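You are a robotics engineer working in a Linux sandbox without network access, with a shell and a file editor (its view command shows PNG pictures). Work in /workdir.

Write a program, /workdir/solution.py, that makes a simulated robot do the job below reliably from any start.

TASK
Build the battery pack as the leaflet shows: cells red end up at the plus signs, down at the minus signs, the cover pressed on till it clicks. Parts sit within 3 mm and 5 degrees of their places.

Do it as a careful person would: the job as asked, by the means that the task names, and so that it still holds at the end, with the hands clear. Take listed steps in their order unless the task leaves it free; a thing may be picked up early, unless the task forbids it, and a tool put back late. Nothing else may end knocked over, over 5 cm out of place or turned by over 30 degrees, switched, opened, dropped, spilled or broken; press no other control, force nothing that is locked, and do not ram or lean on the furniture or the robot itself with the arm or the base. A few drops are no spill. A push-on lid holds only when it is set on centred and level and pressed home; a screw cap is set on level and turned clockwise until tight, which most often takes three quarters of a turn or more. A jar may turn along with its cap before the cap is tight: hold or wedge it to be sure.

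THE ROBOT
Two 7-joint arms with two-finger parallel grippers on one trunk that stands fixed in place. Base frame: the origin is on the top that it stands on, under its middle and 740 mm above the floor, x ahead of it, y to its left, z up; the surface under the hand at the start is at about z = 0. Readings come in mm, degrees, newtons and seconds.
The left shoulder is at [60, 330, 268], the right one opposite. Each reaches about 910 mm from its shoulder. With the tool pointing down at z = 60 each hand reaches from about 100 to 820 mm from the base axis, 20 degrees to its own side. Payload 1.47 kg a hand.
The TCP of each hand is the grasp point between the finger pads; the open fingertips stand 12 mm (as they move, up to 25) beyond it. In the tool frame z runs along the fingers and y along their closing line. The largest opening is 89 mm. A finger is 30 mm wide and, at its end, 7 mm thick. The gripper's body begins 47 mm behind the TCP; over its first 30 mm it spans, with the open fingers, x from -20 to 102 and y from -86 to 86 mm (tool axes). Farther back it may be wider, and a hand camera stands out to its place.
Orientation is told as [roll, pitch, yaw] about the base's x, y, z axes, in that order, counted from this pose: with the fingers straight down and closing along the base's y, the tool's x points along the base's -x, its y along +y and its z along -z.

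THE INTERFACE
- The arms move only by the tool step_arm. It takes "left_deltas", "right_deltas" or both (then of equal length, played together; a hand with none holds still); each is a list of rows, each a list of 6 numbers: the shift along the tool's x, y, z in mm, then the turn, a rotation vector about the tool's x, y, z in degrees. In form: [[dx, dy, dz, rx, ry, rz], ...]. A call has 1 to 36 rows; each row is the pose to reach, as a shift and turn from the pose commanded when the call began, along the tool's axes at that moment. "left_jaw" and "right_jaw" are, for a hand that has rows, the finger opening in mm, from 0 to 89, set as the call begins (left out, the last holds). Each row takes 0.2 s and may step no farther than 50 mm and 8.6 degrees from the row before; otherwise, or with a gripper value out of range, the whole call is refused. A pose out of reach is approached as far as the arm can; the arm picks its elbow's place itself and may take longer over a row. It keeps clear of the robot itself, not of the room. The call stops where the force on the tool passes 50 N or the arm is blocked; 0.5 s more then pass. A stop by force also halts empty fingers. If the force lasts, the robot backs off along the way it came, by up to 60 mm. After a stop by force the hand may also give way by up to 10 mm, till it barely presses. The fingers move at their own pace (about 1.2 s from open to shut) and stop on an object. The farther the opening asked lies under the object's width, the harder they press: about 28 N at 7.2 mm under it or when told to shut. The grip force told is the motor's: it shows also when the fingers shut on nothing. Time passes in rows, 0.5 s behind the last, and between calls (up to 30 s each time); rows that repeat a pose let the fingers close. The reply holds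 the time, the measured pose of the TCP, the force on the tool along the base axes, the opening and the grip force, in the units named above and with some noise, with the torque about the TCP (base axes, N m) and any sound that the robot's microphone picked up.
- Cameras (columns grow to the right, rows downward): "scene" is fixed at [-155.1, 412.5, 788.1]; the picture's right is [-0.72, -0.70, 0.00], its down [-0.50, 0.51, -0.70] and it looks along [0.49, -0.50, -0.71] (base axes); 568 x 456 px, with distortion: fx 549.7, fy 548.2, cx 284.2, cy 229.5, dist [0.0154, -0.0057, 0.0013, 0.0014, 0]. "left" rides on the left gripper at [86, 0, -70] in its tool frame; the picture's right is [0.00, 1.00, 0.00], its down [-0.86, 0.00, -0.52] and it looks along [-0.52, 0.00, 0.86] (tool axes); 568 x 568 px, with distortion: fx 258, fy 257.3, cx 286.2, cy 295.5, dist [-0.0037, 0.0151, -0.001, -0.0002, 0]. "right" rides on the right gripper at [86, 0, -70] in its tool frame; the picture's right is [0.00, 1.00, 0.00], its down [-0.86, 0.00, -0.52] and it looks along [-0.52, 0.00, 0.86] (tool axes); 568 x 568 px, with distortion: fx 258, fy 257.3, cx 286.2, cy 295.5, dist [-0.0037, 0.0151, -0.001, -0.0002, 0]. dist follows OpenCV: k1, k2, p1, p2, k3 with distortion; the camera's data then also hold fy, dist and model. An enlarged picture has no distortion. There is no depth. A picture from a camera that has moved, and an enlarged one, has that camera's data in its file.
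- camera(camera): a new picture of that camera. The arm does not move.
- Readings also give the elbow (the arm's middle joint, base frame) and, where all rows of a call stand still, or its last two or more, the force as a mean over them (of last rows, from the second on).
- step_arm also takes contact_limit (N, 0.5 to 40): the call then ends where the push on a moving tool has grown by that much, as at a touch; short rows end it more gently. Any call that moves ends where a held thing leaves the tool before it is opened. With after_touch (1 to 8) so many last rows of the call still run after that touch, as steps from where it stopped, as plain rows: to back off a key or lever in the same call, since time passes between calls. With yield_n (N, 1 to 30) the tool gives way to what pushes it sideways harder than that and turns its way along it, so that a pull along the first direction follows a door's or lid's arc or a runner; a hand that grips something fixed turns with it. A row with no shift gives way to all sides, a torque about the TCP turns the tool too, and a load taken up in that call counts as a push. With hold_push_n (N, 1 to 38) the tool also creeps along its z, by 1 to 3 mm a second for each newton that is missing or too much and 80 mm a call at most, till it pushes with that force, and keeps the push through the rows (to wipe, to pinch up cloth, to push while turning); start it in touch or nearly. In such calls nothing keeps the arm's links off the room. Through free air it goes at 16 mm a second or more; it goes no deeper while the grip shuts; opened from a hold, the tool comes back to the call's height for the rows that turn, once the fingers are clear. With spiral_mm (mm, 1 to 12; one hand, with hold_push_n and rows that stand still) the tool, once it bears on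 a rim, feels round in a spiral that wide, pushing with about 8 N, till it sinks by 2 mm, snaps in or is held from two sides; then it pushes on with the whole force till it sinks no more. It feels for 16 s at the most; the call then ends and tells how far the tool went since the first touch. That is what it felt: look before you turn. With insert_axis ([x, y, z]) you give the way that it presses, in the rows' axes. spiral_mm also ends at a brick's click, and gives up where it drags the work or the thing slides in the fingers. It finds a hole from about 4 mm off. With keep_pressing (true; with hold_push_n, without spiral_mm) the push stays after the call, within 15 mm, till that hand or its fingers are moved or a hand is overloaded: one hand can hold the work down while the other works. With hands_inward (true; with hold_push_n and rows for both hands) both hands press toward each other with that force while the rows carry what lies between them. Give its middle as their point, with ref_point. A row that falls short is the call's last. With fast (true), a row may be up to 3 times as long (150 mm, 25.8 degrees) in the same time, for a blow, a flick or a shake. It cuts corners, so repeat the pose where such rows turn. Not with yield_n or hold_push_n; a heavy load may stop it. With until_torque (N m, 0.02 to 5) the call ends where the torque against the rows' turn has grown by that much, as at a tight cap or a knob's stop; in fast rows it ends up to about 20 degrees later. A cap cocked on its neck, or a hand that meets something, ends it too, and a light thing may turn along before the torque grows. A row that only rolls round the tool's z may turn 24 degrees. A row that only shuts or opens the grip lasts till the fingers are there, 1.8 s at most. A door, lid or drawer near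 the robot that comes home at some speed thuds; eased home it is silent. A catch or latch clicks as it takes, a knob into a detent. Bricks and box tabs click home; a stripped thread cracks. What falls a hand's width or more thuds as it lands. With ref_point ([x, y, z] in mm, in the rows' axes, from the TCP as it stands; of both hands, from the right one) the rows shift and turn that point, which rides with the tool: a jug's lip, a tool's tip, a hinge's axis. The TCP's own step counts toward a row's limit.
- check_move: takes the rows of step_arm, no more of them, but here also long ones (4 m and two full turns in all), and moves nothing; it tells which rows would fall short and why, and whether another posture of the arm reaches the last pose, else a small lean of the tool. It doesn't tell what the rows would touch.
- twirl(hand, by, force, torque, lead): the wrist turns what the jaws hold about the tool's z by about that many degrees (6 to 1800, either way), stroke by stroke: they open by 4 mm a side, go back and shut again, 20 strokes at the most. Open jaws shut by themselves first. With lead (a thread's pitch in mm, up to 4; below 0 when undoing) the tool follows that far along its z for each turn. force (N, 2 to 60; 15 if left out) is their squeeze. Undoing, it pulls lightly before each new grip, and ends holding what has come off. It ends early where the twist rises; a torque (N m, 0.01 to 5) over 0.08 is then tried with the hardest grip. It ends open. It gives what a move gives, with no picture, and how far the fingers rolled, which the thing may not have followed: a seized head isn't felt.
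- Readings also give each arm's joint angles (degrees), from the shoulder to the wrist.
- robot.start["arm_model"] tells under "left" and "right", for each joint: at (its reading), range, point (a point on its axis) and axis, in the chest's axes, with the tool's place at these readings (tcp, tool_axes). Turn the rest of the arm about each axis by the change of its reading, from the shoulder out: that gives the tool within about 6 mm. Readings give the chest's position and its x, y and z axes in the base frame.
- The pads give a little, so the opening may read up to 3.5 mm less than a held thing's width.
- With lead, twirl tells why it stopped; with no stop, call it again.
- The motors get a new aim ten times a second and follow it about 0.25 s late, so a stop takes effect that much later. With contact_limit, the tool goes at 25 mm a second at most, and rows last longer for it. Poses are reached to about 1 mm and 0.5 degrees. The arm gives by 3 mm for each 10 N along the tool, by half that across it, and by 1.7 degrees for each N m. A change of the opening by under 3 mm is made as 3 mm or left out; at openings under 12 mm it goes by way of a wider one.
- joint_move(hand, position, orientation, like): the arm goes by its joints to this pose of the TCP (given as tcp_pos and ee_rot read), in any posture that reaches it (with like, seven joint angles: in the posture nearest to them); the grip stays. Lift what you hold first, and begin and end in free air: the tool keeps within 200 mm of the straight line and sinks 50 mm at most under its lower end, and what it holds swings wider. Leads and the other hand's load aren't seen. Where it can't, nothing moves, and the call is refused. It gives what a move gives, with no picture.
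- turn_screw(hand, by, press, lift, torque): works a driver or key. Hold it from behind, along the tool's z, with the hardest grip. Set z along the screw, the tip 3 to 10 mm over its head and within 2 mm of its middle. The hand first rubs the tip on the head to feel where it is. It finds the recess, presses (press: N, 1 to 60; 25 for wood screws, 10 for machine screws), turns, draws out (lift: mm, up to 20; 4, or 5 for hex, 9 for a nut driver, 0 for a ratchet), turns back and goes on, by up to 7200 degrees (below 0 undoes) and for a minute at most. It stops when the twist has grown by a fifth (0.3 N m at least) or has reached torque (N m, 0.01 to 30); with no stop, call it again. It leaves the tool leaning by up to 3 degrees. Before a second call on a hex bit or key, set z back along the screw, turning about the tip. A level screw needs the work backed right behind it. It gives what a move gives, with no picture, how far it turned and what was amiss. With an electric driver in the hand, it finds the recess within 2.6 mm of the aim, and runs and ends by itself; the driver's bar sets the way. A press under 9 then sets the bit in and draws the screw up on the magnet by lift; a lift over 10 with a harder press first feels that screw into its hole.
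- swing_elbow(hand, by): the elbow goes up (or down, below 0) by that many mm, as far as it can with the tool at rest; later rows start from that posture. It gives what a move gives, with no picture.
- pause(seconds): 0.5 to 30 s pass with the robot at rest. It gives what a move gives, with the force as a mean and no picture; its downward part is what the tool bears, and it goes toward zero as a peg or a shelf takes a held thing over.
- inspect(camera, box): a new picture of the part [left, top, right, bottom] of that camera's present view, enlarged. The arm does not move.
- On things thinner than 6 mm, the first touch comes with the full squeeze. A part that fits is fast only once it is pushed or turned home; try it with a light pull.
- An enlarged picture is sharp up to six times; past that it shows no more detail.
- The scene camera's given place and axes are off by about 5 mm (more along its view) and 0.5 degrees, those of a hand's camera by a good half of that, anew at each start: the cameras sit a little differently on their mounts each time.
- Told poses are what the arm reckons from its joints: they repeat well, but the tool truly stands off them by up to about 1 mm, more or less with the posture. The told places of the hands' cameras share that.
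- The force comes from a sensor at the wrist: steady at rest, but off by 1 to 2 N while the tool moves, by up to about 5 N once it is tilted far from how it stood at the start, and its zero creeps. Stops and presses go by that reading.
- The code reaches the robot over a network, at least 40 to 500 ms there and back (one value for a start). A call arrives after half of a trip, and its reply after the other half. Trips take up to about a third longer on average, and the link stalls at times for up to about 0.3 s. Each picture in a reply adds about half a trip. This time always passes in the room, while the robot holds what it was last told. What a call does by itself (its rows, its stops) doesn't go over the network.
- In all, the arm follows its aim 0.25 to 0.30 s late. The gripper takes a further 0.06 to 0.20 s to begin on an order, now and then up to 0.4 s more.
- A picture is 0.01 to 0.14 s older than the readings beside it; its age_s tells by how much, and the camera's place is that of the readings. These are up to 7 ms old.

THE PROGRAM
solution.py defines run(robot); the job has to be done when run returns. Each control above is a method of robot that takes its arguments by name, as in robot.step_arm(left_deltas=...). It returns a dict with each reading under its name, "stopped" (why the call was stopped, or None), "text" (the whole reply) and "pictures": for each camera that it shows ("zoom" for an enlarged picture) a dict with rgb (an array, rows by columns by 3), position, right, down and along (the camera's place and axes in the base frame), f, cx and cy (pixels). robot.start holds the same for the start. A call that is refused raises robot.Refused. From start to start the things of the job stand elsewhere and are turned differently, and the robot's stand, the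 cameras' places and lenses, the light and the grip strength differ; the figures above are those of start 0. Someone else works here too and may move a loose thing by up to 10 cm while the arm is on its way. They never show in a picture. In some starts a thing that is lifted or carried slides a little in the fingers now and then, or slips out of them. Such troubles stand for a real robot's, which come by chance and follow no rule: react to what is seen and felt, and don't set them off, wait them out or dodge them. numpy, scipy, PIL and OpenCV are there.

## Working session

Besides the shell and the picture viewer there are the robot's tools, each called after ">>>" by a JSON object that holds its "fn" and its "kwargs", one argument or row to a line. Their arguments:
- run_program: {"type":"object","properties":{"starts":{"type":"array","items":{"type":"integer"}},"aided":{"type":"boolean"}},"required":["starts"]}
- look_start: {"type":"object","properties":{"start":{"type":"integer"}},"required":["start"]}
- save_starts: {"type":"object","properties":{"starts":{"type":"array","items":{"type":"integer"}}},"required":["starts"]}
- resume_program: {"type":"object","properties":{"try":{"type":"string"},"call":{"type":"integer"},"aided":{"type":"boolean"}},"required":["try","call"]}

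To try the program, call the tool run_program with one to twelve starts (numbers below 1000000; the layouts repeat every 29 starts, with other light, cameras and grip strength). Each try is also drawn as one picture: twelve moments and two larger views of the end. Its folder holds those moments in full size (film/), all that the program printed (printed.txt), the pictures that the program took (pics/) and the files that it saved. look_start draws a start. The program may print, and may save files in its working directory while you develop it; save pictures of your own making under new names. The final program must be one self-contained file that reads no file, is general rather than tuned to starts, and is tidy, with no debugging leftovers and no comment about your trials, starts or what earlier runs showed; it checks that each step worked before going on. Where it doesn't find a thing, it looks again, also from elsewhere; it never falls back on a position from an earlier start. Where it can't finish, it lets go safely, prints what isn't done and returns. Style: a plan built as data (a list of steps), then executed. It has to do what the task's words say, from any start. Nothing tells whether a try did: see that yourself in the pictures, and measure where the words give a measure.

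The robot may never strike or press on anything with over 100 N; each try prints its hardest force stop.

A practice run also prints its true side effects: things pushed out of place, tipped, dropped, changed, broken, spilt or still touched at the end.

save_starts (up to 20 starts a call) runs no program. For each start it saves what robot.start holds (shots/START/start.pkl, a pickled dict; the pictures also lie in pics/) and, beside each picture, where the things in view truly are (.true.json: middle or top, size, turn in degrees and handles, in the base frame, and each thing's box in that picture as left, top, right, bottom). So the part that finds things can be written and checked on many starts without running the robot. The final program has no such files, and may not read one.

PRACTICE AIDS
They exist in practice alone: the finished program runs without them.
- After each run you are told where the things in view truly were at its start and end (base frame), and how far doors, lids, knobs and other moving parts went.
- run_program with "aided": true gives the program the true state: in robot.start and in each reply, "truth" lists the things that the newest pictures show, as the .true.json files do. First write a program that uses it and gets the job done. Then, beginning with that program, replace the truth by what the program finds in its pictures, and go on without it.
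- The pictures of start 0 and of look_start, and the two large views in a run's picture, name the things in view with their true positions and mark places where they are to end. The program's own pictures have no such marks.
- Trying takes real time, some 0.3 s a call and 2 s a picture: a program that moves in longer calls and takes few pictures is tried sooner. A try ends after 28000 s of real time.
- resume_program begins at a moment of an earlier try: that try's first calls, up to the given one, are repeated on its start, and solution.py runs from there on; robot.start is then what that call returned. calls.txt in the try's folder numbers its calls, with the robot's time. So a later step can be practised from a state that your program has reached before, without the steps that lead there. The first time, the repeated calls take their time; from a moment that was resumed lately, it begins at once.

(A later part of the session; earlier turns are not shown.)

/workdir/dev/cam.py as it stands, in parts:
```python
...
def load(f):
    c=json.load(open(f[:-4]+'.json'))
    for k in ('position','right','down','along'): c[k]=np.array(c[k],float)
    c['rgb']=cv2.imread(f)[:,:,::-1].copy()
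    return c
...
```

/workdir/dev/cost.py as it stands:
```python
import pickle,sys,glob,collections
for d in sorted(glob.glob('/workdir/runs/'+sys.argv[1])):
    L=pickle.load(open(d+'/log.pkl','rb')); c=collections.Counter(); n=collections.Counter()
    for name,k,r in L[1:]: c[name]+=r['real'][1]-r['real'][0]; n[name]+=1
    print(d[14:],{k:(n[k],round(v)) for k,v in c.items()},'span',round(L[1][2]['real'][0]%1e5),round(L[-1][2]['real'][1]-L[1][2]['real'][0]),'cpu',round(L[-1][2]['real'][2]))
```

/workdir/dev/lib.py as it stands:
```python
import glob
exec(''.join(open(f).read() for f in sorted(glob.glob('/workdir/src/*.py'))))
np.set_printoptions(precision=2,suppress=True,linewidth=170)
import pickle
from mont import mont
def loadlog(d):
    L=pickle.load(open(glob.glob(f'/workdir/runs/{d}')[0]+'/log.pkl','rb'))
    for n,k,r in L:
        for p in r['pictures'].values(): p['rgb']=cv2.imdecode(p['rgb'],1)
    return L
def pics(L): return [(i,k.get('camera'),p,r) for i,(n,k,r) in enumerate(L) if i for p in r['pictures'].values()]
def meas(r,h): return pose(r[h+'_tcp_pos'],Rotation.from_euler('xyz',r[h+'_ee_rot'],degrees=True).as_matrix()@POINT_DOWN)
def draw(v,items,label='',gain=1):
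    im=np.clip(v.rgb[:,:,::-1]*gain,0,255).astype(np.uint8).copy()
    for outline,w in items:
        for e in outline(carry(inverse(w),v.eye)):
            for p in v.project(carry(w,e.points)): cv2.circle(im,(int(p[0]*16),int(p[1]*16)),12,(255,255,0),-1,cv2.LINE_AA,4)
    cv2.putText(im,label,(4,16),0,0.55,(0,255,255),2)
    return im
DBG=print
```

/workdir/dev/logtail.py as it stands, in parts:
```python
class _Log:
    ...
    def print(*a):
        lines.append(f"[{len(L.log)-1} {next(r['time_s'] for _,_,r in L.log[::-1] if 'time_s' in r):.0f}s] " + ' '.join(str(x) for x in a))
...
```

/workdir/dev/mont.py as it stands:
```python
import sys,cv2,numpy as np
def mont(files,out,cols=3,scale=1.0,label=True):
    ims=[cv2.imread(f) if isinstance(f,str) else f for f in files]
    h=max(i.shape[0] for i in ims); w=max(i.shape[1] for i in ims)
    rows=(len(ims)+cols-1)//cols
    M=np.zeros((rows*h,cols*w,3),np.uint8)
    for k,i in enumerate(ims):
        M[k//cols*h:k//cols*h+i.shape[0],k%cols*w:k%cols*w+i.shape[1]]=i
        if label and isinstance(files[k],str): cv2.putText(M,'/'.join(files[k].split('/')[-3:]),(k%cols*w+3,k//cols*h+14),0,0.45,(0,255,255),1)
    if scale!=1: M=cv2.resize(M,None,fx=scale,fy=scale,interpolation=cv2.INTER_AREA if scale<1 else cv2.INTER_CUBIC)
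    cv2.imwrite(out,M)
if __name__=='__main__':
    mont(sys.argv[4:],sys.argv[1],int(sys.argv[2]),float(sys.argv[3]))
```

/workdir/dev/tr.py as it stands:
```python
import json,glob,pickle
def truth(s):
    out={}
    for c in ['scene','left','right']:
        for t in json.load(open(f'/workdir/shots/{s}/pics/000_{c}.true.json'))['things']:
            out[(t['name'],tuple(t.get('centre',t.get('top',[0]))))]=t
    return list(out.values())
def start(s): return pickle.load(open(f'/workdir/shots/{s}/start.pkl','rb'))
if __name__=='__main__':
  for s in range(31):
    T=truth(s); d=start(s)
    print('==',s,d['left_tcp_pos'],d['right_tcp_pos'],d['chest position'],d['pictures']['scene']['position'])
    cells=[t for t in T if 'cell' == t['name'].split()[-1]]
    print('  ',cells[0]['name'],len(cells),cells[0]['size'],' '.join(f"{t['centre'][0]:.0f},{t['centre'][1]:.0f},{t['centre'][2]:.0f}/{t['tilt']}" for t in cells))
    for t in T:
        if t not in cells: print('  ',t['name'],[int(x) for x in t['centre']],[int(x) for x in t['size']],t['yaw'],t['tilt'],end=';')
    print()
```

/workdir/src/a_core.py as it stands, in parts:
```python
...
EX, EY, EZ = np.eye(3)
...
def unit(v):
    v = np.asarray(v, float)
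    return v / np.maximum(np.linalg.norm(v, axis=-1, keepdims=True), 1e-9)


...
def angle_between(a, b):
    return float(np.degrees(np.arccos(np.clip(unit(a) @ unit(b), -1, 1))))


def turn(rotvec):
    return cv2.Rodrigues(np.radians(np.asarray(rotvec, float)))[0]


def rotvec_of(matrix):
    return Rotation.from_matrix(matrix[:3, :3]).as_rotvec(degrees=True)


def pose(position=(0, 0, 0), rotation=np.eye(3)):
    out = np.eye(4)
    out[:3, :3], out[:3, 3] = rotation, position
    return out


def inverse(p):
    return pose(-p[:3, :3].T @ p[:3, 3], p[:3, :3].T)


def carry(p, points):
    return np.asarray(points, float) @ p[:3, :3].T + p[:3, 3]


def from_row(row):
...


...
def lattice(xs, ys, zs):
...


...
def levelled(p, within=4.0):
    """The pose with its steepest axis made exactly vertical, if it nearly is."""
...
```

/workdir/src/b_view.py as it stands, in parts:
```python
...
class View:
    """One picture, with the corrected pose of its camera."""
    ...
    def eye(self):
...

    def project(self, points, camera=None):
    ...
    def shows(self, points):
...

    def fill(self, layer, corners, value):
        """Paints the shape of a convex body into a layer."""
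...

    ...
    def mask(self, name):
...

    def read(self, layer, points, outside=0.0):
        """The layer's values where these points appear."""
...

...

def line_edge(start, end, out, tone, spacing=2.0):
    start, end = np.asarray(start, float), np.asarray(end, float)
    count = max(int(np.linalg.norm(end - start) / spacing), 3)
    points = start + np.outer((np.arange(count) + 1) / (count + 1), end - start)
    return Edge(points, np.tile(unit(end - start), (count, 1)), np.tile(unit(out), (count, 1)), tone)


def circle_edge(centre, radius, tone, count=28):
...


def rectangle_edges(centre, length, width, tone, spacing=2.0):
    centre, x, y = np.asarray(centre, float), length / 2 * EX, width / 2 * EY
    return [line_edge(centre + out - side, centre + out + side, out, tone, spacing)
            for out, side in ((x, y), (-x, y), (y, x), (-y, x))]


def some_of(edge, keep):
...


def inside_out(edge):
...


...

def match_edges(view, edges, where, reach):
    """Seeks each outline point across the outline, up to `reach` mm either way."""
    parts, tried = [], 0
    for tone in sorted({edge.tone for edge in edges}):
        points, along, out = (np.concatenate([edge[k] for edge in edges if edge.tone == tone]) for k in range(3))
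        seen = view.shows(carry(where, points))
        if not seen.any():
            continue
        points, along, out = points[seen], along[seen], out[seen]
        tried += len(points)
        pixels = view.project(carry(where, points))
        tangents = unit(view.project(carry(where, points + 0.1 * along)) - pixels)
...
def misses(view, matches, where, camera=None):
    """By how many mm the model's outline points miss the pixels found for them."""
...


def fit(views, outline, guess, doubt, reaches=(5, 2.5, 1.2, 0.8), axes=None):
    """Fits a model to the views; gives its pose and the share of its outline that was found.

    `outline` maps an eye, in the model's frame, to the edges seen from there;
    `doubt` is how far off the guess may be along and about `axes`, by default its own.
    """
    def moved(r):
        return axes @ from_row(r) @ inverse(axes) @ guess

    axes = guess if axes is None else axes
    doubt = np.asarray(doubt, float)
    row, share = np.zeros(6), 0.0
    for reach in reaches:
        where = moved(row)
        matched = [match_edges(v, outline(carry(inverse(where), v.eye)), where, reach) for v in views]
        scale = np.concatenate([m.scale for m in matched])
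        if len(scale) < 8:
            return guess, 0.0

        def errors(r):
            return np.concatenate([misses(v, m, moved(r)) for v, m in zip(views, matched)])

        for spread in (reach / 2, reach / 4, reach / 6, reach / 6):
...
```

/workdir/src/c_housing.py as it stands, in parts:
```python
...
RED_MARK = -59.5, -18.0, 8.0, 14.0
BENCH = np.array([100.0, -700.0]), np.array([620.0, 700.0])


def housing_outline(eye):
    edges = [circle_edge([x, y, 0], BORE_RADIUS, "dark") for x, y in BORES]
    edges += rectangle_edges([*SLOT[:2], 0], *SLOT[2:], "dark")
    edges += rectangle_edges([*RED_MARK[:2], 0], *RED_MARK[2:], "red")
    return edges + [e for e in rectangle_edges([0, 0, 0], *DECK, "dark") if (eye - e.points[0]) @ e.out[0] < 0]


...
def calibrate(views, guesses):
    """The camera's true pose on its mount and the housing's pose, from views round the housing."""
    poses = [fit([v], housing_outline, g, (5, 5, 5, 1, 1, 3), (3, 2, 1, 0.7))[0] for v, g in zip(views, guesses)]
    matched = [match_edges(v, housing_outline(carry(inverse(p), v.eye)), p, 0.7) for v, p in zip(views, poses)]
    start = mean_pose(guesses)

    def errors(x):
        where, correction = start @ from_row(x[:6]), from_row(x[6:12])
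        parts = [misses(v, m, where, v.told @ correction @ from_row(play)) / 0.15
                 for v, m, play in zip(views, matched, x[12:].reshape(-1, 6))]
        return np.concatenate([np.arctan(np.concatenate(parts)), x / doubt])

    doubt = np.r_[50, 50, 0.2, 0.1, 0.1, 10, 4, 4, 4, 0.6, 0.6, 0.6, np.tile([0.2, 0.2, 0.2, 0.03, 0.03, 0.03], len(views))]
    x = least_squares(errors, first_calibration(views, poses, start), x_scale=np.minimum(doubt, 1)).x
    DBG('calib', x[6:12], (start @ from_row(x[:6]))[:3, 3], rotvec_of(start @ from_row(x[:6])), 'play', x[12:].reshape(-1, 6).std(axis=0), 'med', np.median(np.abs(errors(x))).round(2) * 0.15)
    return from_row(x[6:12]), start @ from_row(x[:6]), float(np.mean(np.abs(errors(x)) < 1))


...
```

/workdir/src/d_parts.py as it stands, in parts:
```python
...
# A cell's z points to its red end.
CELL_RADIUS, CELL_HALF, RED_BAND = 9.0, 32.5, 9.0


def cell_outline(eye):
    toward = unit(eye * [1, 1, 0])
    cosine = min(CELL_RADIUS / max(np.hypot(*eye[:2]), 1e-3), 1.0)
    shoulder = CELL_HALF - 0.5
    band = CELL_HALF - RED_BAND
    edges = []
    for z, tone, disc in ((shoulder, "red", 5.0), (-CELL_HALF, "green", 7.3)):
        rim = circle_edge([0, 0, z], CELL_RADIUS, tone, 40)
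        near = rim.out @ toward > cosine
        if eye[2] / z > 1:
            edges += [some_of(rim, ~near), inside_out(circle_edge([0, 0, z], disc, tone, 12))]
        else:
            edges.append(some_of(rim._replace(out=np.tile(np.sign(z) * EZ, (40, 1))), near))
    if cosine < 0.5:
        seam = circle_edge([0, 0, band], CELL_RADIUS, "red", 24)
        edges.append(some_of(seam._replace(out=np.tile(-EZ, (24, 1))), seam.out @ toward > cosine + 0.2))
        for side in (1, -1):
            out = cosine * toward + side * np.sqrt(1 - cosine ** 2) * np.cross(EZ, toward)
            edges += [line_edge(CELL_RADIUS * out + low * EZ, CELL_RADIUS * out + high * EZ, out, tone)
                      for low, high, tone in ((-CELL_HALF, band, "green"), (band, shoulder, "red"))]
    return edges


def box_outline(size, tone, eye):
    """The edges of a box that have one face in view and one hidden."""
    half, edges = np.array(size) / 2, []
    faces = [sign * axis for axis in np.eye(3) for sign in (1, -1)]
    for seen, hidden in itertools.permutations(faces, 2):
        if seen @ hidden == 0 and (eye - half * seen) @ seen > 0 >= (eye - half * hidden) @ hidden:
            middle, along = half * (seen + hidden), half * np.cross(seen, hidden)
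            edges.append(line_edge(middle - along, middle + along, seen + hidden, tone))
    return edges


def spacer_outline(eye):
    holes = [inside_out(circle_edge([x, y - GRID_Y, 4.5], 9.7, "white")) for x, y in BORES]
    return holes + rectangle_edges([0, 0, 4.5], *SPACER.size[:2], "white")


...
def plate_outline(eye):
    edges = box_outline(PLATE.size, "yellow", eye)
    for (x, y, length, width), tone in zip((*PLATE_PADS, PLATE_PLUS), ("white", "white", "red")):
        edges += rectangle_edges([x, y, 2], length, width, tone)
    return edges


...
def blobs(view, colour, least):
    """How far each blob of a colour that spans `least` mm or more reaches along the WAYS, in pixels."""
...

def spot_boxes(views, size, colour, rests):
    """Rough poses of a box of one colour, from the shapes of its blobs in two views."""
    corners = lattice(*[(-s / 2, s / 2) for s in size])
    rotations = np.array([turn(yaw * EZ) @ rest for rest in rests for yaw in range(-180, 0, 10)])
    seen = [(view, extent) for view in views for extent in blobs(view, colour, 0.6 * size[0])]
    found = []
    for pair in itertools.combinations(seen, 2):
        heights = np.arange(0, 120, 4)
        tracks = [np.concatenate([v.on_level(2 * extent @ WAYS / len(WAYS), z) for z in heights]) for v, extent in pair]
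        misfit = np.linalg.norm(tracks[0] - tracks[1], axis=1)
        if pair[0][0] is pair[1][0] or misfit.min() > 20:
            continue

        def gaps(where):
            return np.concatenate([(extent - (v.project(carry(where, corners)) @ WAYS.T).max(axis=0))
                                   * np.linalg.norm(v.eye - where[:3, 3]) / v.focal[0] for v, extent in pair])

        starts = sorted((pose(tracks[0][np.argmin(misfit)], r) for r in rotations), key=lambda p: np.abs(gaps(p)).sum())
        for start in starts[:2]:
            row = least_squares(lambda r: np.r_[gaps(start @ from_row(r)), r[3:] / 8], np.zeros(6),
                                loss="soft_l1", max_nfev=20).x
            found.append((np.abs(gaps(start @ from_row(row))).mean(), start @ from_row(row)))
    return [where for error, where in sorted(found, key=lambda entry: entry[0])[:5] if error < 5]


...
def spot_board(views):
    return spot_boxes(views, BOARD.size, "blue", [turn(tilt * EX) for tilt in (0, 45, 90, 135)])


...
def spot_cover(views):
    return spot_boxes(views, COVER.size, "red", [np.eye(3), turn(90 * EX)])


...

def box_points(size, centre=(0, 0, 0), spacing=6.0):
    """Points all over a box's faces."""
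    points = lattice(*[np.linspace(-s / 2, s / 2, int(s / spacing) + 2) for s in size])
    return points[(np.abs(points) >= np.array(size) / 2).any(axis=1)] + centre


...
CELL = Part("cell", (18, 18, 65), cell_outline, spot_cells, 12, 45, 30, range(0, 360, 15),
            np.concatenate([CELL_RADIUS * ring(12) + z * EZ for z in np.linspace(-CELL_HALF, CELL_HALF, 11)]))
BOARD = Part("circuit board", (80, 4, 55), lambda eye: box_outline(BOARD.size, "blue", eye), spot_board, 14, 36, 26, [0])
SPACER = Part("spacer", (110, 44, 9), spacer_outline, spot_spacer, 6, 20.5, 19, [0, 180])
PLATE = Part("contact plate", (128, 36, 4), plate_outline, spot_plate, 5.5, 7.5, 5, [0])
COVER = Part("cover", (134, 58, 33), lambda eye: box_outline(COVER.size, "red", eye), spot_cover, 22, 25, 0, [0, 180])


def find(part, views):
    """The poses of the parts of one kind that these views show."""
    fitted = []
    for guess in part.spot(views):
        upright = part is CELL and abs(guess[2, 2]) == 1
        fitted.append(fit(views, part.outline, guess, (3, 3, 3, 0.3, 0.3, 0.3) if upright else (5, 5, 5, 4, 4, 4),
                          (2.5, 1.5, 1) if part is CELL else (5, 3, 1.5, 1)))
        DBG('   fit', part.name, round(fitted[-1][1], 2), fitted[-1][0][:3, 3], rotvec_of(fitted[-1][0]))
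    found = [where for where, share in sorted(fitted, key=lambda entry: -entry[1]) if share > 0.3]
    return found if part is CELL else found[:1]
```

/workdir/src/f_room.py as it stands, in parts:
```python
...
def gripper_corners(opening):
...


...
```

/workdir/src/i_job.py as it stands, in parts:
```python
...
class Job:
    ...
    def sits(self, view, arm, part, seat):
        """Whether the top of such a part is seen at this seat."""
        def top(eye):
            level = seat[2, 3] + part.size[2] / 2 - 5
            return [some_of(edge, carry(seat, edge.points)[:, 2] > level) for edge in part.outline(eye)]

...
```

>>> {"fn": "run_program", "kwargs": {
  "starts": [14],
  "aided": true
}}

```text
start 14: the program ran to its end; ended at 62 s after 29 calls; force stops 0; side effects: none; picture: runs/011_start14/film.png
truly, at the start (base frame, mm): green cell middle [220.0, 435.0, 44.0], turned -90.0 degrees; green cell middle [220.0, 385.0, 44.0], turned -90.0 degrees; green cell middle [154.0, 341.0, 33.0], turned -67.0 degrees; green cell middle [270.0, 460.0, 44.0], turned -90.0 degrees; green cell middle [270.0, 410.0, 44.0], turned -90.0 degrees; green cell middle [270.0, 360.0, 44.0], turned -90.0 degrees; green cell middle [298.0, 240.0, 16.0], turned -176.0 degrees; green cell middle [320.0, 435.0, 44.0], turned -90.0 degrees; green cell middle [320.0, 385.0, 44.0], turned -90.0 degrees; green cell middle [320.0, 335.0, 44.0], turned -90.0 degrees; blue circuit board middle [393.0, 385.0, 37.0], turned -90.0 degrees; white cell spacer middle [282.0, -183.0, 22.0], turned -94.0 degrees; yellow contact plate middle [360.0, -188.0, 19.0], turned -94.0 degrees; red pack cover middle [193.0, -136.0, 26.0], turned -91.0 degrees; orange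 t-shirt middle [405.0, -414.0, 35.0], its own corners (two of the hem, then the upper outer ends) [[410.0, -333.0, 2.0], [428.0, -409.0, 1.0], [307.0, -430.0, 1.0], [478.0, -353.0, 3.0]], the middle of its top edge [352.0, -506.0, 2.0], 17% lying open; pack parts board middle [267.0, -182.0, 9.0], turned -94.0 degrees
truly, at the end (base frame, mm): green cell middle [220.0, 435.0, 44.0], turned -90.0 degrees; green cell middle [220.0, 385.0, 44.0], turned -90.0 degrees; green cell middle [154.0, 341.0, 33.0], turned -67.0 degrees; green cell middle [270.0, 460.0, 44.0], turned -90.0 degrees; green cell middle [270.0, 410.0, 44.0], turned -90.0 degrees; green cell middle [270.0, 360.0, 44.0], turned -90.0 degrees; green cell middle [298.0, 240.0, 16.0], turned -176.0 degrees; green cell middle [320.0, 435.0, 44.0], turned -90.0 degrees; green cell middle [320.0, 385.0, 44.0], turned -90.0 degrees; green cell middle [320.0, 335.0, 44.0], turned -90.0 degrees; blue circuit board middle [393.0, 385.0, 37.0], turned -90.0 degrees; white cell spacer middle [282.0, -183.0, 22.0], turned -94.0 degrees; yellow contact plate middle [360.0, -188.0, 19.0], turned -94.0 degrees; red pack cover middle [193.0, -136.0, 26.0], turned -91.0 degrees; cell board middle [300.0, 385.0, 15.0], turned -90.0 degrees; pack parts board middle [267.0, -182.0, 9.0], turned -94.0 degrees
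[29 61s]    fit cover 0.37 [ 182.27 -138.61   12.72] [-20.31   1.31 -84.07]
```

```bash
cd /workdir; grep -v "   cell " runs/011*/log.txt | cut -c1-170; python3 dev/cost.py '011*'
```

```text
[8 23s] calib [ 1.4   0.86 -0.49 -0.02 -0.06 -0.32] [294.36  98.97  63.  ] [ -0.17   0.01 -89.82] play [0.06 0.1  0.07 0.01 0.01 0.01] med 0.0525
[8 23s] agreement 0.9500648508430609
[8 23s]   posture right -174 -> 38 [-11.  41.  84. 116. -45.  66. -68.] [  4.  17.  60. 119. -18.  54. -86.]
[17 41s] calib [-0.94 -2.48 -2.91 -0.18 -0.16  0.09] [295.    99.43  63.  ] [  0.07   0.24 -90.28] play [0.07 0.19 0.21 0.01 0.01 0.01] med 0.058499999999999996
[17 41s] agreement 0.9047619047619048
[23 51s] survey [270.   364.43  63.  ]
[23 51s]    fit cell 0.64 [270.04 360.27  46.2 ] [-179.99   -0.      0.03]
[23 51s]    fit cell 0.6 [220.67 434.81  46.34] [-0.17  0.17  0.  ]
[23 51s]    fit cell 0.62 [320.46 434.91  46.14] [ 0.04 -0.05  0.  ]
[23 51s]    fit cell 0.62 [153.74 341.87  35.7 ] [0.05 0.02 0.  ]
[23 51s]    fit cell 0.59 [320.24 384.93  46.46] [179.98   0.     0.06]
[23 51s]    fit cell 0.64 [220.26 385.4   46.36] [-179.97   -0.      0.2 ]
[23 51s]    fit cell 0.61 [270.41 410.15  46.38] [ 0.05 -0.    0.  ]
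[23 51s]    fit cell 0.6 [270.43 459.99  46.56] [179.95  -0.    -0.22]
[23 51s]    fit cell 0.56 [320.05 334.77  46.38] [ 0.07  0.   -0.  ]
[23 51s]    fit cell 0.41 [297.42 238.7   20.69] [ 66.21 -65.69  71.67]
[23 51s]    fit cell 0.03 [306.63 228.68  44.85] [-179.98    0.     -0.  ]
[23 51s]    fit cell 0.14 [306.78 242.17  45.89] [ 72.55 -84.34  56.94]
[23 51s]    fit circuit board 0.44 [400.82 389.98  34.43] [ 26.66   3.87 -86.2 ]
[23 51s]    fit circuit board 0.44 [401.09 390.24  34.82] [ 28.7    4.39 -85.63]
[23 51s]    fit circuit board 0.36 [399.29 390.14  34.99] [ 19.85   1.36 -87.27]
[23 51s]    fit circuit board 0.36 [399.3  390.14  34.97] [ 19.87   1.38 -87.27]
[23 51s]    fit contact plate 0.09 [545.8  506.27  19.08] [  0.34   0.66 151.89]
[23 51s]    fit contact plate 0.11 [565.04 538.19   5.93] [ -1.     0.02 155.04]
[23 51s]    fit contact plate 0.09 [268.85 529.87  21.9 ] [ -0.4    0.07 -87.57]
[23 51s]    fit contact plate 0.18 [373.27 458.47   5.26] [-6.93 -1.9  -0.6 ]
[23 51s]    fit contact plate 0.0 [650.5 755.8  19. ] [  0.   0. 180.]
[23 51s]    fit contact plate 0.13 [507.18 294.11   5.96] [  1.36   1.31 170.86]
[29 61s] survey [ 270.   -165.57   63.  ]
[29 61s]    fit spacer 0.85 [ 280.91 -182.65   22.93] [ -0.7    0.83 -93.57]
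[29 61s]    fit spacer 0.28 [ 279.01 -204.08    9.7 ] [  3.01  -2.12 -93.5 ]
[29 61s]    fit spacer 0.85 [ 280.91 -182.65   22.93] [ -0.7    0.83 -93.57]
[29 61s]    fit spacer 0.33 [ 281.84 -167.96   10.05] [ -1.5   -3.99 -92.52]
[29 61s]    fit spacer 0.85 [ 280.91 -182.65   22.93] [ -0.7    0.83 -93.57]
[29 61s]    fit spacer 0.28 [ 275.2  -169.18    8.11] [ -6.78   1.65 -92.9 ]
[29 61s]    fit contact plate 0.66 [ 358.94 -187.44   20.43] [  0.29  -0.45 -93.49]
[29 61s]    fit contact plate 0.64 [ 358.95 -187.44   20.28] [  0.16  -0.08 -93.5 ]
[29 61s]    fit contact plate 0.66 [ 358.94 -187.44   20.43] [  0.29  -0.44 -93.49]
[29 61s]    fit contact plate 0.23 [ 361.27 -219.64    3.58] [-3.4  -1.04 85.9 ]
[29 61s]    fit contact plate 0.66 [ 358.94 -187.44   20.44] [  0.29  -0.46 -93.49]
[29 61s]    fit contact plate 0.3 [ 357.27 -194.37    7.45] [ -5.37  -1.59 -94.01]
[29 61s]    fit cover 0.55 [ 191.46 -136.69   26.51] [ -0.05  -0.36 -90.64]
[29 61s]    fit cover 0.54 [ 192.23 -137.12   27.54] [ 84.66 -86.58 -53.27]
[29 61s]    fit cover 0.27 [ 188.63 -137.84   16.94] [-25.62 -11.45 -82.86]
[29 61s]    fit cover 0.27 [ 188.6  -137.86   16.88] [-25.65 -11.54 -82.82]
[29 61s]    fit cover 0.37 [ 182.27 -138.61   12.72] [-20.31   1.31 -84.07]
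011_start14 {'joint_move': (3, 13), 'step_arm': (14, 40), 'inspect': (12, 20)} span 7400 76 cpu 4
```

```bash
cd /workdir/dev; cat >> lib.py <<'E'
def views(d):
    L=loadlog(d); A,_=pickle.load(open(glob.glob(f'/workdir/runs/{d}')[0]+'/aux.pkl','rb')); out={}
    for i,c,p,r in pics(L):
        v=View(p,A[i][0]); v.free=np.unpackbits(A[i][1]).reshape(v.free.shape).astype(np.float32); v.housing,v.grip,v.tool=A[i][2:5]; v.hand=c; v.truth=r.get('truth'); out[i]=v
    return out
E
python3 - <<'E'
from lib import *
V=views('011*'); ims=[]
for ks,part,col in (((19,21,23),BOARD,'blue'),((25,27,29),COVER,'red')):
    G=part.spot([V[k] for k in ks]); print([(g[:3,3],rotvec_of(g)) for g in G][:2])
    for k in ks:
        im=draw(V[k],[(part.outline,G[0])],str(k)); im[V[k].free==0,2]=120; im[cv2.Canny(V[k].mask(col).astype(np.uint8)*255,1,2)>0]=(0,255,255); ims.append(im)
mont(ims,'/workdir/view/a.png',3,.9)
E
```

```text
[(array([402.9 , 390.65,  32.53]), array([ 30.63,   0.64, -85.99])), (array([403.  , 390.69,  32.64]), array([ 31.  ,   0.55, -85.97]))]
[(array([ 190.43, -137.41,   25.39]), array([ -2.14,   3.88, -92.18])), (array([ 191.32, -136.92,   25.32]), array([ 85.29, -86.81, -56.12]))]
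```

View /workdir/view/a.png

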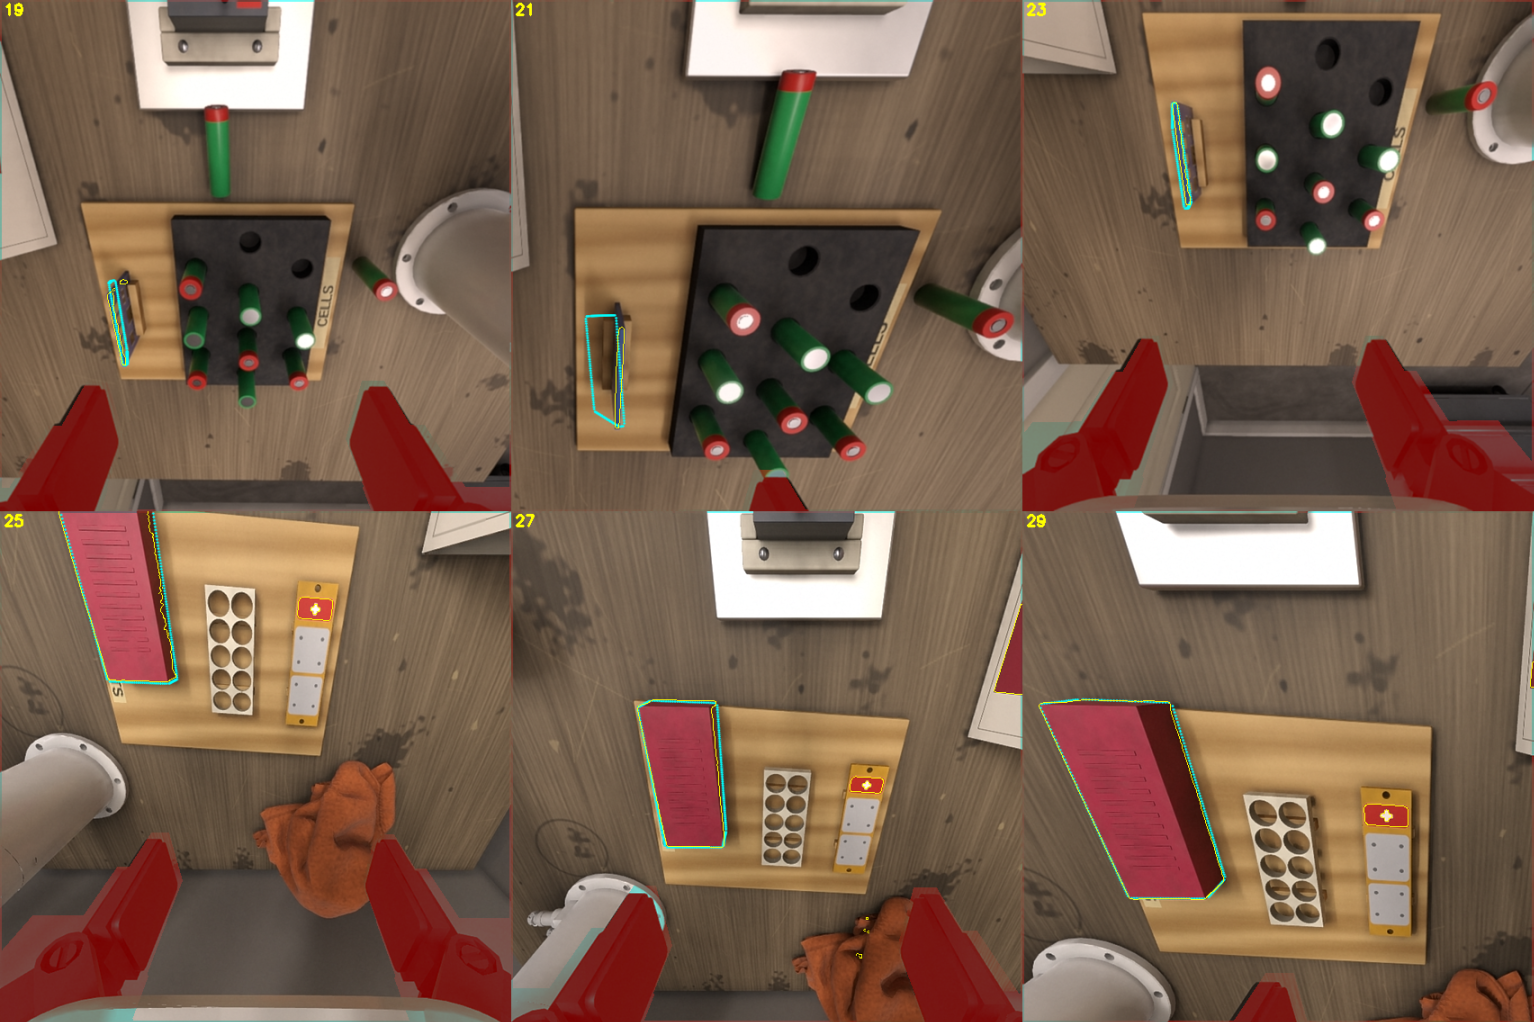

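```bash
cd /workdir/dev; python3 - <<'E'
from lib import *
from tr import truth
cal=pickle.load(open('cal007.pkl','rb'))
deck=np.r_[lattice(range(-50,51,4),[-26.5,26.5],[0]),lattice([-55,55,63],range(4,26,3),[0])]
for (n,h),(c,w) in cal.items():
    P=[p for i,cc,p,r in pics(loadlog(n)) if cc==h]
    col=[]
    for p in P[1:4]:
        v=View(p,c); col.append([np.median(v.read(v.rgb[...,k],carry(w,deck))) for k in range(3)])
    col=np.array(col); o=f'{n[9:]} {h} deck {col.mean(0).round()} r/g {(col[:,0]/col[:,1]).round(2)} b/g {(col[:,2]/col[:,1]).round(2)}'
    if h=='left':
        t=[t for t in truth(int(n[9:])) if 'circuit' in t['name']][0]; v=View(P[6],c)
        G=carry(pose(t['centre'],turn(t['yaw']*EZ)),lattice(range(-35,36,10),np.arange(-4,4,.5),[27.5])); b=cv2.GaussianBlur(v.rgb,(0,0),.7)
        C=np.stack([v.read(b[...,k],G) for k in range(3)],1).reshape(8,-1,3); o+=f' strip {np.mean([r[np.argmax(r[:,2]-r[:,0])] for r in C],0).round()}'
    print(o)
E
cd /workdir; python3 - <<'E'
s=open('src/b_view.py').read()
s=s.replace('''def line_edge(start, end, out, tone, spacing=2.0):''','def line_edge(start, end, out, tone):').replace("count = max(int(np.linalg.norm(end - start) / spacing), 3)","count = int(np.clip(np.linalg.norm(end - start) / 2, 10, 24))")
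s=s.replace("(np.arange(count) + 1) / (count + 1), end - start)","(np.arange(count) + 2) / (count + 3), end - start)")
s=s.replace("tone, spacing=2.0):","tone):").replace("out, tone, spacing)","out, tone)")
s=s.replace('''    `outline` maps an eye, in the model's frame, to the edges seen from there;''','''    `outline` maps an eye and the way up, in the model's frame, to the edges seen from there;''')
s=s.replace("match_edges(v, outline(carry(inverse(where), v.eye)), where, reach)","match_edges(v, outline, where, reach)")
s=s.replace("def match_edges(view, edges, where, reach):","def match_edges(view, outline, where, reach):").replace("    parts, tried = [], 0\n","    edges = outline(carry(inverse(where), view.eye), where[2, :3])\n    parts, tried = [], 0\n")
open('src/b_view.py','w').write(s)
s=open('src/c_housing.py').read()
s=s.replace("def housing_outline(eye):","def housing_outline(eye, up):").replace("housing_outline(carry(inverse(p), v.eye))","housing_outline").replace("np.array([100.0, -700.0])","np.array([20.0, -700.0])")
open('src/c_housing.py','w').write(s)
s=open('src/i_job.py').read()
s=s.replace("def top(eye):","def top(eye, up):").replace("part.outline(eye)","part.outline(eye, up)")
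open('src/i_job.py','w').write(s)
s=open('dev/lib.py').read()
s=s.replace("outline(carry(inverse(w),v.eye))","outline(carry(inverse(w),v.eye),w[2,:3])")
open('dev/lib.py','w').write(s)
s=open('src/d_parts.py').read()
s=s.replace("_outline(eye):","_outline(eye, up):").replace('"yellow", eye)','"yellow", eye, up)')
i=s.index("def box_outline"); j=s.index("def spacer_outline")
s=s[:i]+'''def box_outline(size, tone, eye, up):
    """The edges round a box's shape, and those round its upper face, which is the best lit."""
    half, edges = np.array(size) / 2, []
    faces = sorted((sign * axis for axis in np.eye(3) for sign in (1, -1)), key=lambda face: -face @ up)
    for face, other in itertools.permutations(faces, 2):
        if face @ other == 0 and (eye - half * face) @ face > 0:
            hidden = (eye - half * other) @ other <= 0
            if hidden or face is faces[0] and face @ up > 0.85:
                middle, along = half * (face + other), half * np.cross(face, other)
                edges.append(line_edge(middle - along, middle + along, other + hidden * face, tone))
    return edges


def board_outline(eye, up):
    return box_outline(BOARD.size, "blue", eye, up)


def cover_outline(eye, up):
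    return box_outline(COVER.size, "red", eye, up)


'''+s[j:]
s=s.replace('lambda eye: box_outline(BOARD.size, "blue", eye)','board_outline').replace('lambda eye: box_outline(COVER.size, "red", eye)','cover_outline')
s=s.replace('''def spot_boxes(views, size, colour, rests):
    """Rough poses of a box of one colour, from the shapes of its blobs in two views."""
    corners = lattice(*[(-s / 2, s / 2) for s in size])
''','''def spot_shape(views, corners, colour, rests):
    """Rough poses of a convex shape of one colour, from the outlines of its blobs in two views."""
''').replace("blobs(view, colour, 0.6 * size[0])","blobs(view, colour, 0.6 * np.ptp(corners[:, 0]))")
s=s.replace("for start in starts[:2]:","for start in starts[:1]:").replace("entry[0])[:5] if error < 5]","entry[0])[:3] if error < 5]")
s=s.replace('''    return spot_boxes(views, BOARD.size, "blue", [turn(tilt * EX) for tilt in (0, 45, 90, 135)])''','''    """Of a standing board, often only the top edge looks blue."""
    corners = box_corners(BOARD.size)
    return (spot_shape(views, corners[corners[:, 2] > 0], "blue", [np.eye(3)])
            + spot_shape(views, corners * [1, 1, 0.75] + 7 * EZ, "blue", [np.eye(3)])
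            + spot_shape(views, corners, "blue", [turn(tilt * EX) for tilt in (0, 45, 90, 135)]))''')
s=s.replace('''    return spot_boxes(views, COVER.size, "red", [np.eye(3), turn(90 * EX)])''','''    return [where for tilt in (0, 90) for where in spot_shape(views, box_corners(COVER.size), "red", [turn(tilt * EX)])]''')
s=s.replace('''def box_points(''','''def box_corners(size):
    return lattice(*[(-s / 2, s / 2) for s in size])


def box_points(''')
i=s.index("def find(")
s=s[:i]+'''def find(part, views):
    """The poses of the parts of one kind that these views show."""
    fitted = []
    for guess in part.spot(views):
        level = levelled(guess, 1 if part is CELL else 20)
        for start, tilt in ((level, 0.2), (guess, 4)) if part is not CELL else ((level, 0.2 if level[2, 0] < 0.1 else 4),):
            where, _ = fit(views, part.outline, start, (4, 4, 4, tilt, tilt, 3), (4, 2.5, 1.5), pose(start[:3, 3]))
            shares = [fit([view], part.outline, where, (0.8, 0.8, 0.8, 0.1, 0.1, 0.1), (1.5, 0.8))[1]
                      for view in views if view.shows(where[None, :3, 3])[0]]
            fitted.append((sum(shares) / max(len(shares), 1) - 0.02 * tilt, where))
            DBG('   fit', part.name, round(fitted[-1][0], 2), where[:3, 3], rotvec_of(where))
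    found = [where for share, where in sorted(fitted, key=lambda entry: -entry[0]) if share > 0.4]
    return found if part is CELL else found[:1]


'''
open('src/d_parts.py','w').write(s)
E
cat > dev/t7.py <<'E'
from lib import *
import lib
from tr import truth
import time,sys
names={'cell':'green cell','circuit board':'blue circuit board','spacer':'white cell spacer','contact plate':'yellow contact plate','cover':'red pack cover'}
for d in sorted(glob.glob('/workdir/runs/'+sys.argv[1])):
    n=d.split('/')[-1]; W=views(n); T=truth(int(n[9:])%29); K=sorted(W)
    for k in [int(l[1:].split()[0]) for l in open(d+'/log.txt') if 'survey' in l][:int(sys.argv[2]) if len(sys.argv)>2 else 9]:
        V=[W[j] for j in K[K.index(k)-2:K.index(k)+1]]; o=n[9:]+V[0].hand[0]
        for part in (CELL,BOARD,SPACER,PLATE,COVER):
            sh=[]; lib.DBG=lambda *a: sh.append(a[2:4]) if 'fit' in a[0] else None
            t=time.time(); G=find(part,V); t=time.time()-t
            C=np.array([t['centre'] for t in T if t['name']==names[part.name]])
            err=lambda p: np.linalg.norm(C-p,axis=1).min()
            good=[s for s,p in sh if err(p)<6]; bad=[s for s,p in sh if err(p)>=6]
            if G or max(bad+[0])>.25: o+=f' | {part.name[-5:]} {t:.0f}s'+(f' n={len(G)}' if part is CELL else '')+f' e{max([err(w[:3,3]) for w in G]+[0]):.1f}'+(f' t{angle_between(G[0][:3,2],EZ):.0f}' if G and part is not CELL else '')+f' {(min if part is CELL else max)(good or [0]):.2f}/{max(bad+[0]):.2f}'
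        print(o)
E
cd dev; python3 t7.py '011*'
```

```text
14 left deck [53. 51. 52.] r/g [1.03 1.06 1.06] b/g [1.07 1.03 1.  ] strip [ 56.  69. 113.]
14 right deck [56. 56. 58.] r/g [0.99 0.99 1.03] b/g [1.07 1.06 1.01]
16 left deck [51. 50. 52.] r/g [0.99 1.01 1.01] b/g [1.06 1.03 1.  ] strip [ 57.  76. 124.]
16 right deck [61. 62. 67.] r/g [0.97 0.97 1.02] b/g [1.11 1.09 1.03]
22 left deck [58. 54. 53.] r/g [1.06 1.09 1.09] b/g [1.02 0.97 0.97] strip [ 54.  72. 117.]
22 right deck [63. 61. 62.] r/g [1.01 1.02 1.07] b/g [1.04 1.03 0.96]
25 left deck [66. 61. 60.] r/g [1.05 1.08 1.09] b/g [1.02 0.96 0.95] strip [ 63.  77. 119.]
25 right deck [82. 74. 72.] r/g [1.08 1.11 1.14] b/g [0.99 1.   0.94]
3 left deck [59. 56. 57.] r/g [1.04 1.06 1.07] b/g [1.05 1.01 1.01] strip [ 59.  77. 126.]
3 right deck [52. 49. 50.] r/g [1.04 1.04 1.09] b/g [1.06 1.03 0.99]
7 left deck [48. 46. 46.] r/g [1.01 1.03 1.06] b/g [1.03 0.97 0.97] strip [ 44.  64. 105.]
7 right deck [58. 54. 53.] r/g [1.07 1.1  1.1 ] b/g [1.   1.02 0.93]
14l | cell 2s n=9 e2.5 0.34/0.14 | board 1s e0.4 t0 0.79/0.52
14r | pacer 1s e1.6 t0 1.00/0.31 | plate 2s e1.8 t0 0.79/0.25 | cover 1s e1.6 t0 0.73/0.35
```

```bash
cd /workdir/dev; cat > t9.py <<'E'
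from lib import *
L=loadlog('009*'); P={i:p for i,c,p,r in pics(L)}
c=from_row([0.05,0.24,-3.16,-0.18,-0.13,0.13]); ims=[]; res={}
def crop(im,v,w,s=430):
    p=v.project(carry(w,CELL.points)); m=(p.min(0)+p.max(0))/2; r=np.ptp(p,axis=0).max()*.56
    return cv2.warpAffine(im,np.array([[1,0,r-m[0]],[0,1,r-m[1]]])*s/2/r,(s,s),flags=cv2.INTER_CUBIC)
for k in range(10):
    F=turn(180*EX*(k<6)); o=''
    for i,j in ((20+16*k,22+16*k),(27+16*k,26+16*k)):
        v=View(P[i],c); T=meas(L[j][2],'left'); g=T@pose([0,.8,25.3-12+32.5],F)
        for cs in gripper_corners(L[i-1][2]['left_grip_width'])[:8]: v.fill(v.free,carry(meas(L[i-1][2],'left'),cs),0)
        w,sh=fit([v],cell_outline,g,(2,1,2,.5,3,.5) if j<i else (2.5,2.5,2,1,1,2),(4,2,1,.7),T@pose([0,0,19]))
        top=EZ*(1 if k<6 else -1)*32.5
        o+=f' | {sh:.2f} top {carry(inverse(T)@w,top)} bot {carry(inverse(T)@w,-top)}'
        E=cell_outline(carry(inverse(w),v.eye),EZ)
        for n,e in enumerate(E):
            m=match_edges(v,lambda a,b:[e],w,1.5)
            res.setdefault((k<6,j<i,n),[]).append((len(m.scale)/max(m.tried,1),-np.median(misses(v,m,w)) if len(m.scale) else np.nan))
        if k in(2,7) and (j<i or k==2): ims.append(crop(draw(v,[(cell_outline,w)],'',1.3),v,w))
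    print(o)
for a in (1,0):
  for b in (0,1): print(a,b,[np.nanmedian(res[a,b,n],0).round(2).tolist() for n in range(8)])
W=views('011*'); DBG=lambda *a:0; g=pose([298,240,18],turn([66.21,-65.69,71.67]))
w,sh=fit([W[19],W[21]],cell_outline,g,(4,4,4,4,4,4)); print(w[:3,2:].T,sh); ims.append(crop(draw(W[21],[(cell_outline,w)]),W[21],w))
mont(ims,'/workdir/view/a.png',4,1)
E
python3 t9.py 2>/dev/null
```

```text
 | 0.91 top [ 1.54 -0.96 11.86] bot [ 0.85 -1.04 76.85] | 0.87 top [-0.59 -1.25 13.35] bot [-0.02 -1.28 78.35]
 | 0.73 top [ 1.77  0.28 11.04] bot [ 2.52  0.53 76.04] | 0.89 top [-0.21 -0.69 12.95] bot [ 0.25 -0.42 77.95]
 | 0.72 top [ 2.   -0.28 11.44] bot [ 2.66  0.1  76.44] | 0.83 top [-0.72 -1.15 14.  ] bot [ 0.14 -0.76 79.  ]
 | 0.71 top [ 2.01 -0.09 11.17] bot [ 2.68 -0.01 76.17] | 0.80 top [ 0.34 -0.79 12.6 ] bot [ 0.8  -0.13 77.6 ]
 | 0.73 top [ 1.6  -0.38 10.95] bot [ 2.31 -0.28 75.95] | 0.78 top [-0.38 -1.09 12.63] bot [-0.12 -0.82 77.63]
 | 0.70 top [ 2.68 -0.15 11.13] bot [ 3.35  0.16 76.13] | 0.93 top [-0.16 -1.04 13.35] bot [ 0.91 -0.51 78.34]
 | 0.63 top [ 1.3   0.53 11.66] bot [ 1.58  0.59 76.66] | 0.60 top [ 0.16 -0.62 12.38] bot [-0.08 -0.21 77.38]
 | 0.62 top [ 1.28  0.54 11.82] bot [ 1.83  0.44 76.82] | 0.56 top [-0.3  -0.59 13.04] bot [-0.21 -0.49 78.04]
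 | 0.62 top [ 2.14  0.59 11.67] bot [ 2.39  0.53 76.67] | 0.39 top [ 0.2   0.18 13.08] bot [ 0.42  0.13 78.08]
 | 0.63 top [ 1.39  0.32 11.03] bot [ 1.71  0.49 76.03] | 0.52 top [ 0.22 -0.09 12.56] bot [-0.13 -0.33 77.56]
1 0 [[1.0, -0.02], [1.0, 0.27], [0.0, 0.0], [1.0, -0.53], [0.92, 0.03], [1.0, -0.0], [0.92, 0.04], [1.0, -0.01]]
1 1 [[1.0, -0.04], [1.0, 0.19], [1.0, -0.0], [1.0, -0.13], [1.0, 0.19], [0.0, nan], [0.94, 0.18], [1.0, -0.08]]
0 0 [[0.0, nan], [1.0, -0.02], [1.0, 0.23], [0.0, nan], [1.0, 0.02], [0.0, nan], [1.0, 0.02], [0.0, nan]]
0 1 [[1.0, -0.02], [1.0, -0.04], [1.0, 0.03], [1.0, -0.73], [1.0, 0.21], [0.4, 0.68], [0.98, 0.18], [0.4, 0.24]]
[[  0.    -0.98   0.19]
 [297.41 239.58  17.91]] 0.49615384615384617
```

View /workdir/view/a.png

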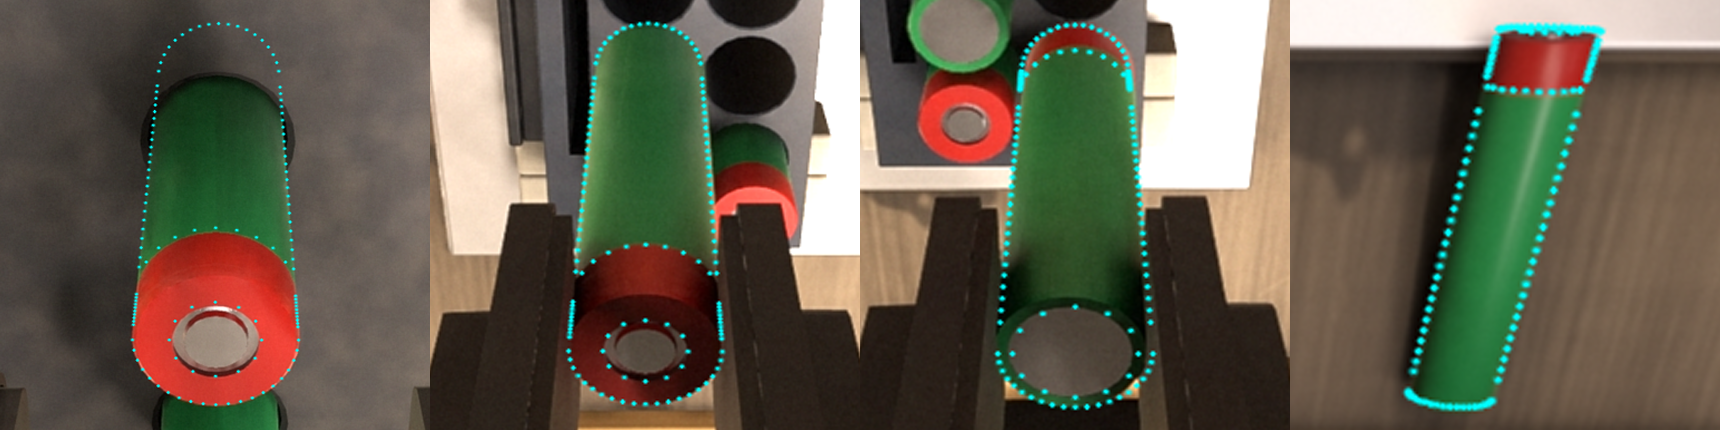

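```bash
cd /workdir; python3 - <<'E'
s=open('src/b_view.py').read()
s=s.replace("def line_edge(start, end, out, tone):","def line_edge(start, end, out, tone, least=10):").replace("/ 2, 10, 24))","/ 2, least, 24))")
open('src/b_view.py','w').write(s)
s=open('src/d_parts.py').read()
s=s.replace("9.0, 32.5, 9.0","9.0, 32.5, 8.0").replace('"red", 5.0)','"red", 4.75)').replace("high * EZ, out, tone)","high * EZ, out, tone, 3)")
s=s.replace('''            edges += [some_of(rim, ~near), inside_out(circle_edge([0, 0, z], disc, tone, 12))]
''','''            edges.append(some_of(rim, ~near))
            if abs(unit(eye - z * EZ)[2]) > 0.4:
                edges.append(inside_out(circle_edge([0, 0, z], disc, tone, 12)))
''').replace("- 0.02 * tilt","- 0.01 * tilt")
open('src/d_parts.py','w').write(s)
E
cd dev; python3 t9.py 2>/dev/null; python3 t7.py '011*' 1
```

```text
 | 1.00 top [ 1.41 -0.94 11.96] bot [ 0.82 -1.04 76.96] | 0.93 top [ 0.74 -1.22 12.65] bot [ 0.26 -1.29 77.65]
 | 0.77 top [ 1.65  0.29 11.11] bot [ 2.71  0.49 76.1 ] | 0.90 top [ 1.15 -0.89 12.  ] bot [ 0.67 -0.39 77.  ]
 | 0.77 top [ 1.81 -0.27 11.58] bot [ 2.85  0.09 76.57] | 0.82 top [ 1.1  -1.17 12.62] bot [ 0.74 -0.7  77.61]
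 | 0.77 top [ 1.74 -0.09 11.4 ] bot [ 2.83 -0.01 76.39] | 0.78 top [ 0.55 -0.79 12.39] bot [ 0.9  -0.16 77.39]
 | 0.77 top [ 1.43 -0.37 11.06] bot [ 2.43 -0.29 76.05] | 0.80 top [ 0.41 -1.31 12.11] bot [ 0.08 -0.79 77.1 ]
 | 0.77 top [ 2.36 -0.14 11.41] bot [ 3.45  0.16 76.4 ] | 0.93 top [ 1.36 -1.   12.13] bot [ 1.47 -0.73 77.13]
 | 0.70 top [ 1.29  0.53 11.67] bot [ 1.57  0.58 76.67] | 0.73 top [ 0.24 -0.64 12.32] bot [-0.   -0.16 77.32]
 | 0.70 top [ 1.27  0.53 11.82] bot [ 1.8   0.46 76.82] | 0.67 top [-0.29 -0.58 13.03] bot [-0.2  -0.47 78.03]
 | 0.70 top [ 2.13  0.59 11.69] bot [ 2.37  0.53 76.69] | 0.51 top [ 0.17  0.15 13.14] bot [ 0.42  0.15 78.14]
 | 0.69 top [ 1.38  0.32 11.04] bot [ 1.7   0.48 76.04] | 0.64 top [ 0.26 -0.09 12.59] bot [-0.11 -0.31 77.59]
1 0 [[1.0, -0.04], [1.0, 0.01], [0.0, 0.0], [1.0, -0.02], [0.92, 0.04], [1.0, 0.02], [0.92, 0.05], [1.0, 0.01]]
1 1 [[1.0, -0.0], [1.0, 0.05], [1.0, 0.01], [1.0, 0.04], [1.0, 0.05], [0.0, nan], [0.94, 0.17], [1.0, -0.22]]
0 0 [[0.0, nan], [1.0, -0.02], [1.0, 0.23], [0.0, nan], [1.0, 0.02], [0.0, nan], [1.0, 0.02], [0.0, nan]]
0 1 [[1.0, -0.05], [1.0, -0.03], [1.0, 0.03], [1.0, -0.25], [1.0, 0.21], [0.5, 0.68], [0.98, 0.15], [0.33, 0.3]]
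[[ -0.02  -0.99   0.13]
 [297.05 240.9   16.91]] 0.5048076923076923
14l | cell 1s n=9 e2.6 0.37/0.14 | board 1s e0.4 t1 0.80/0.56
```

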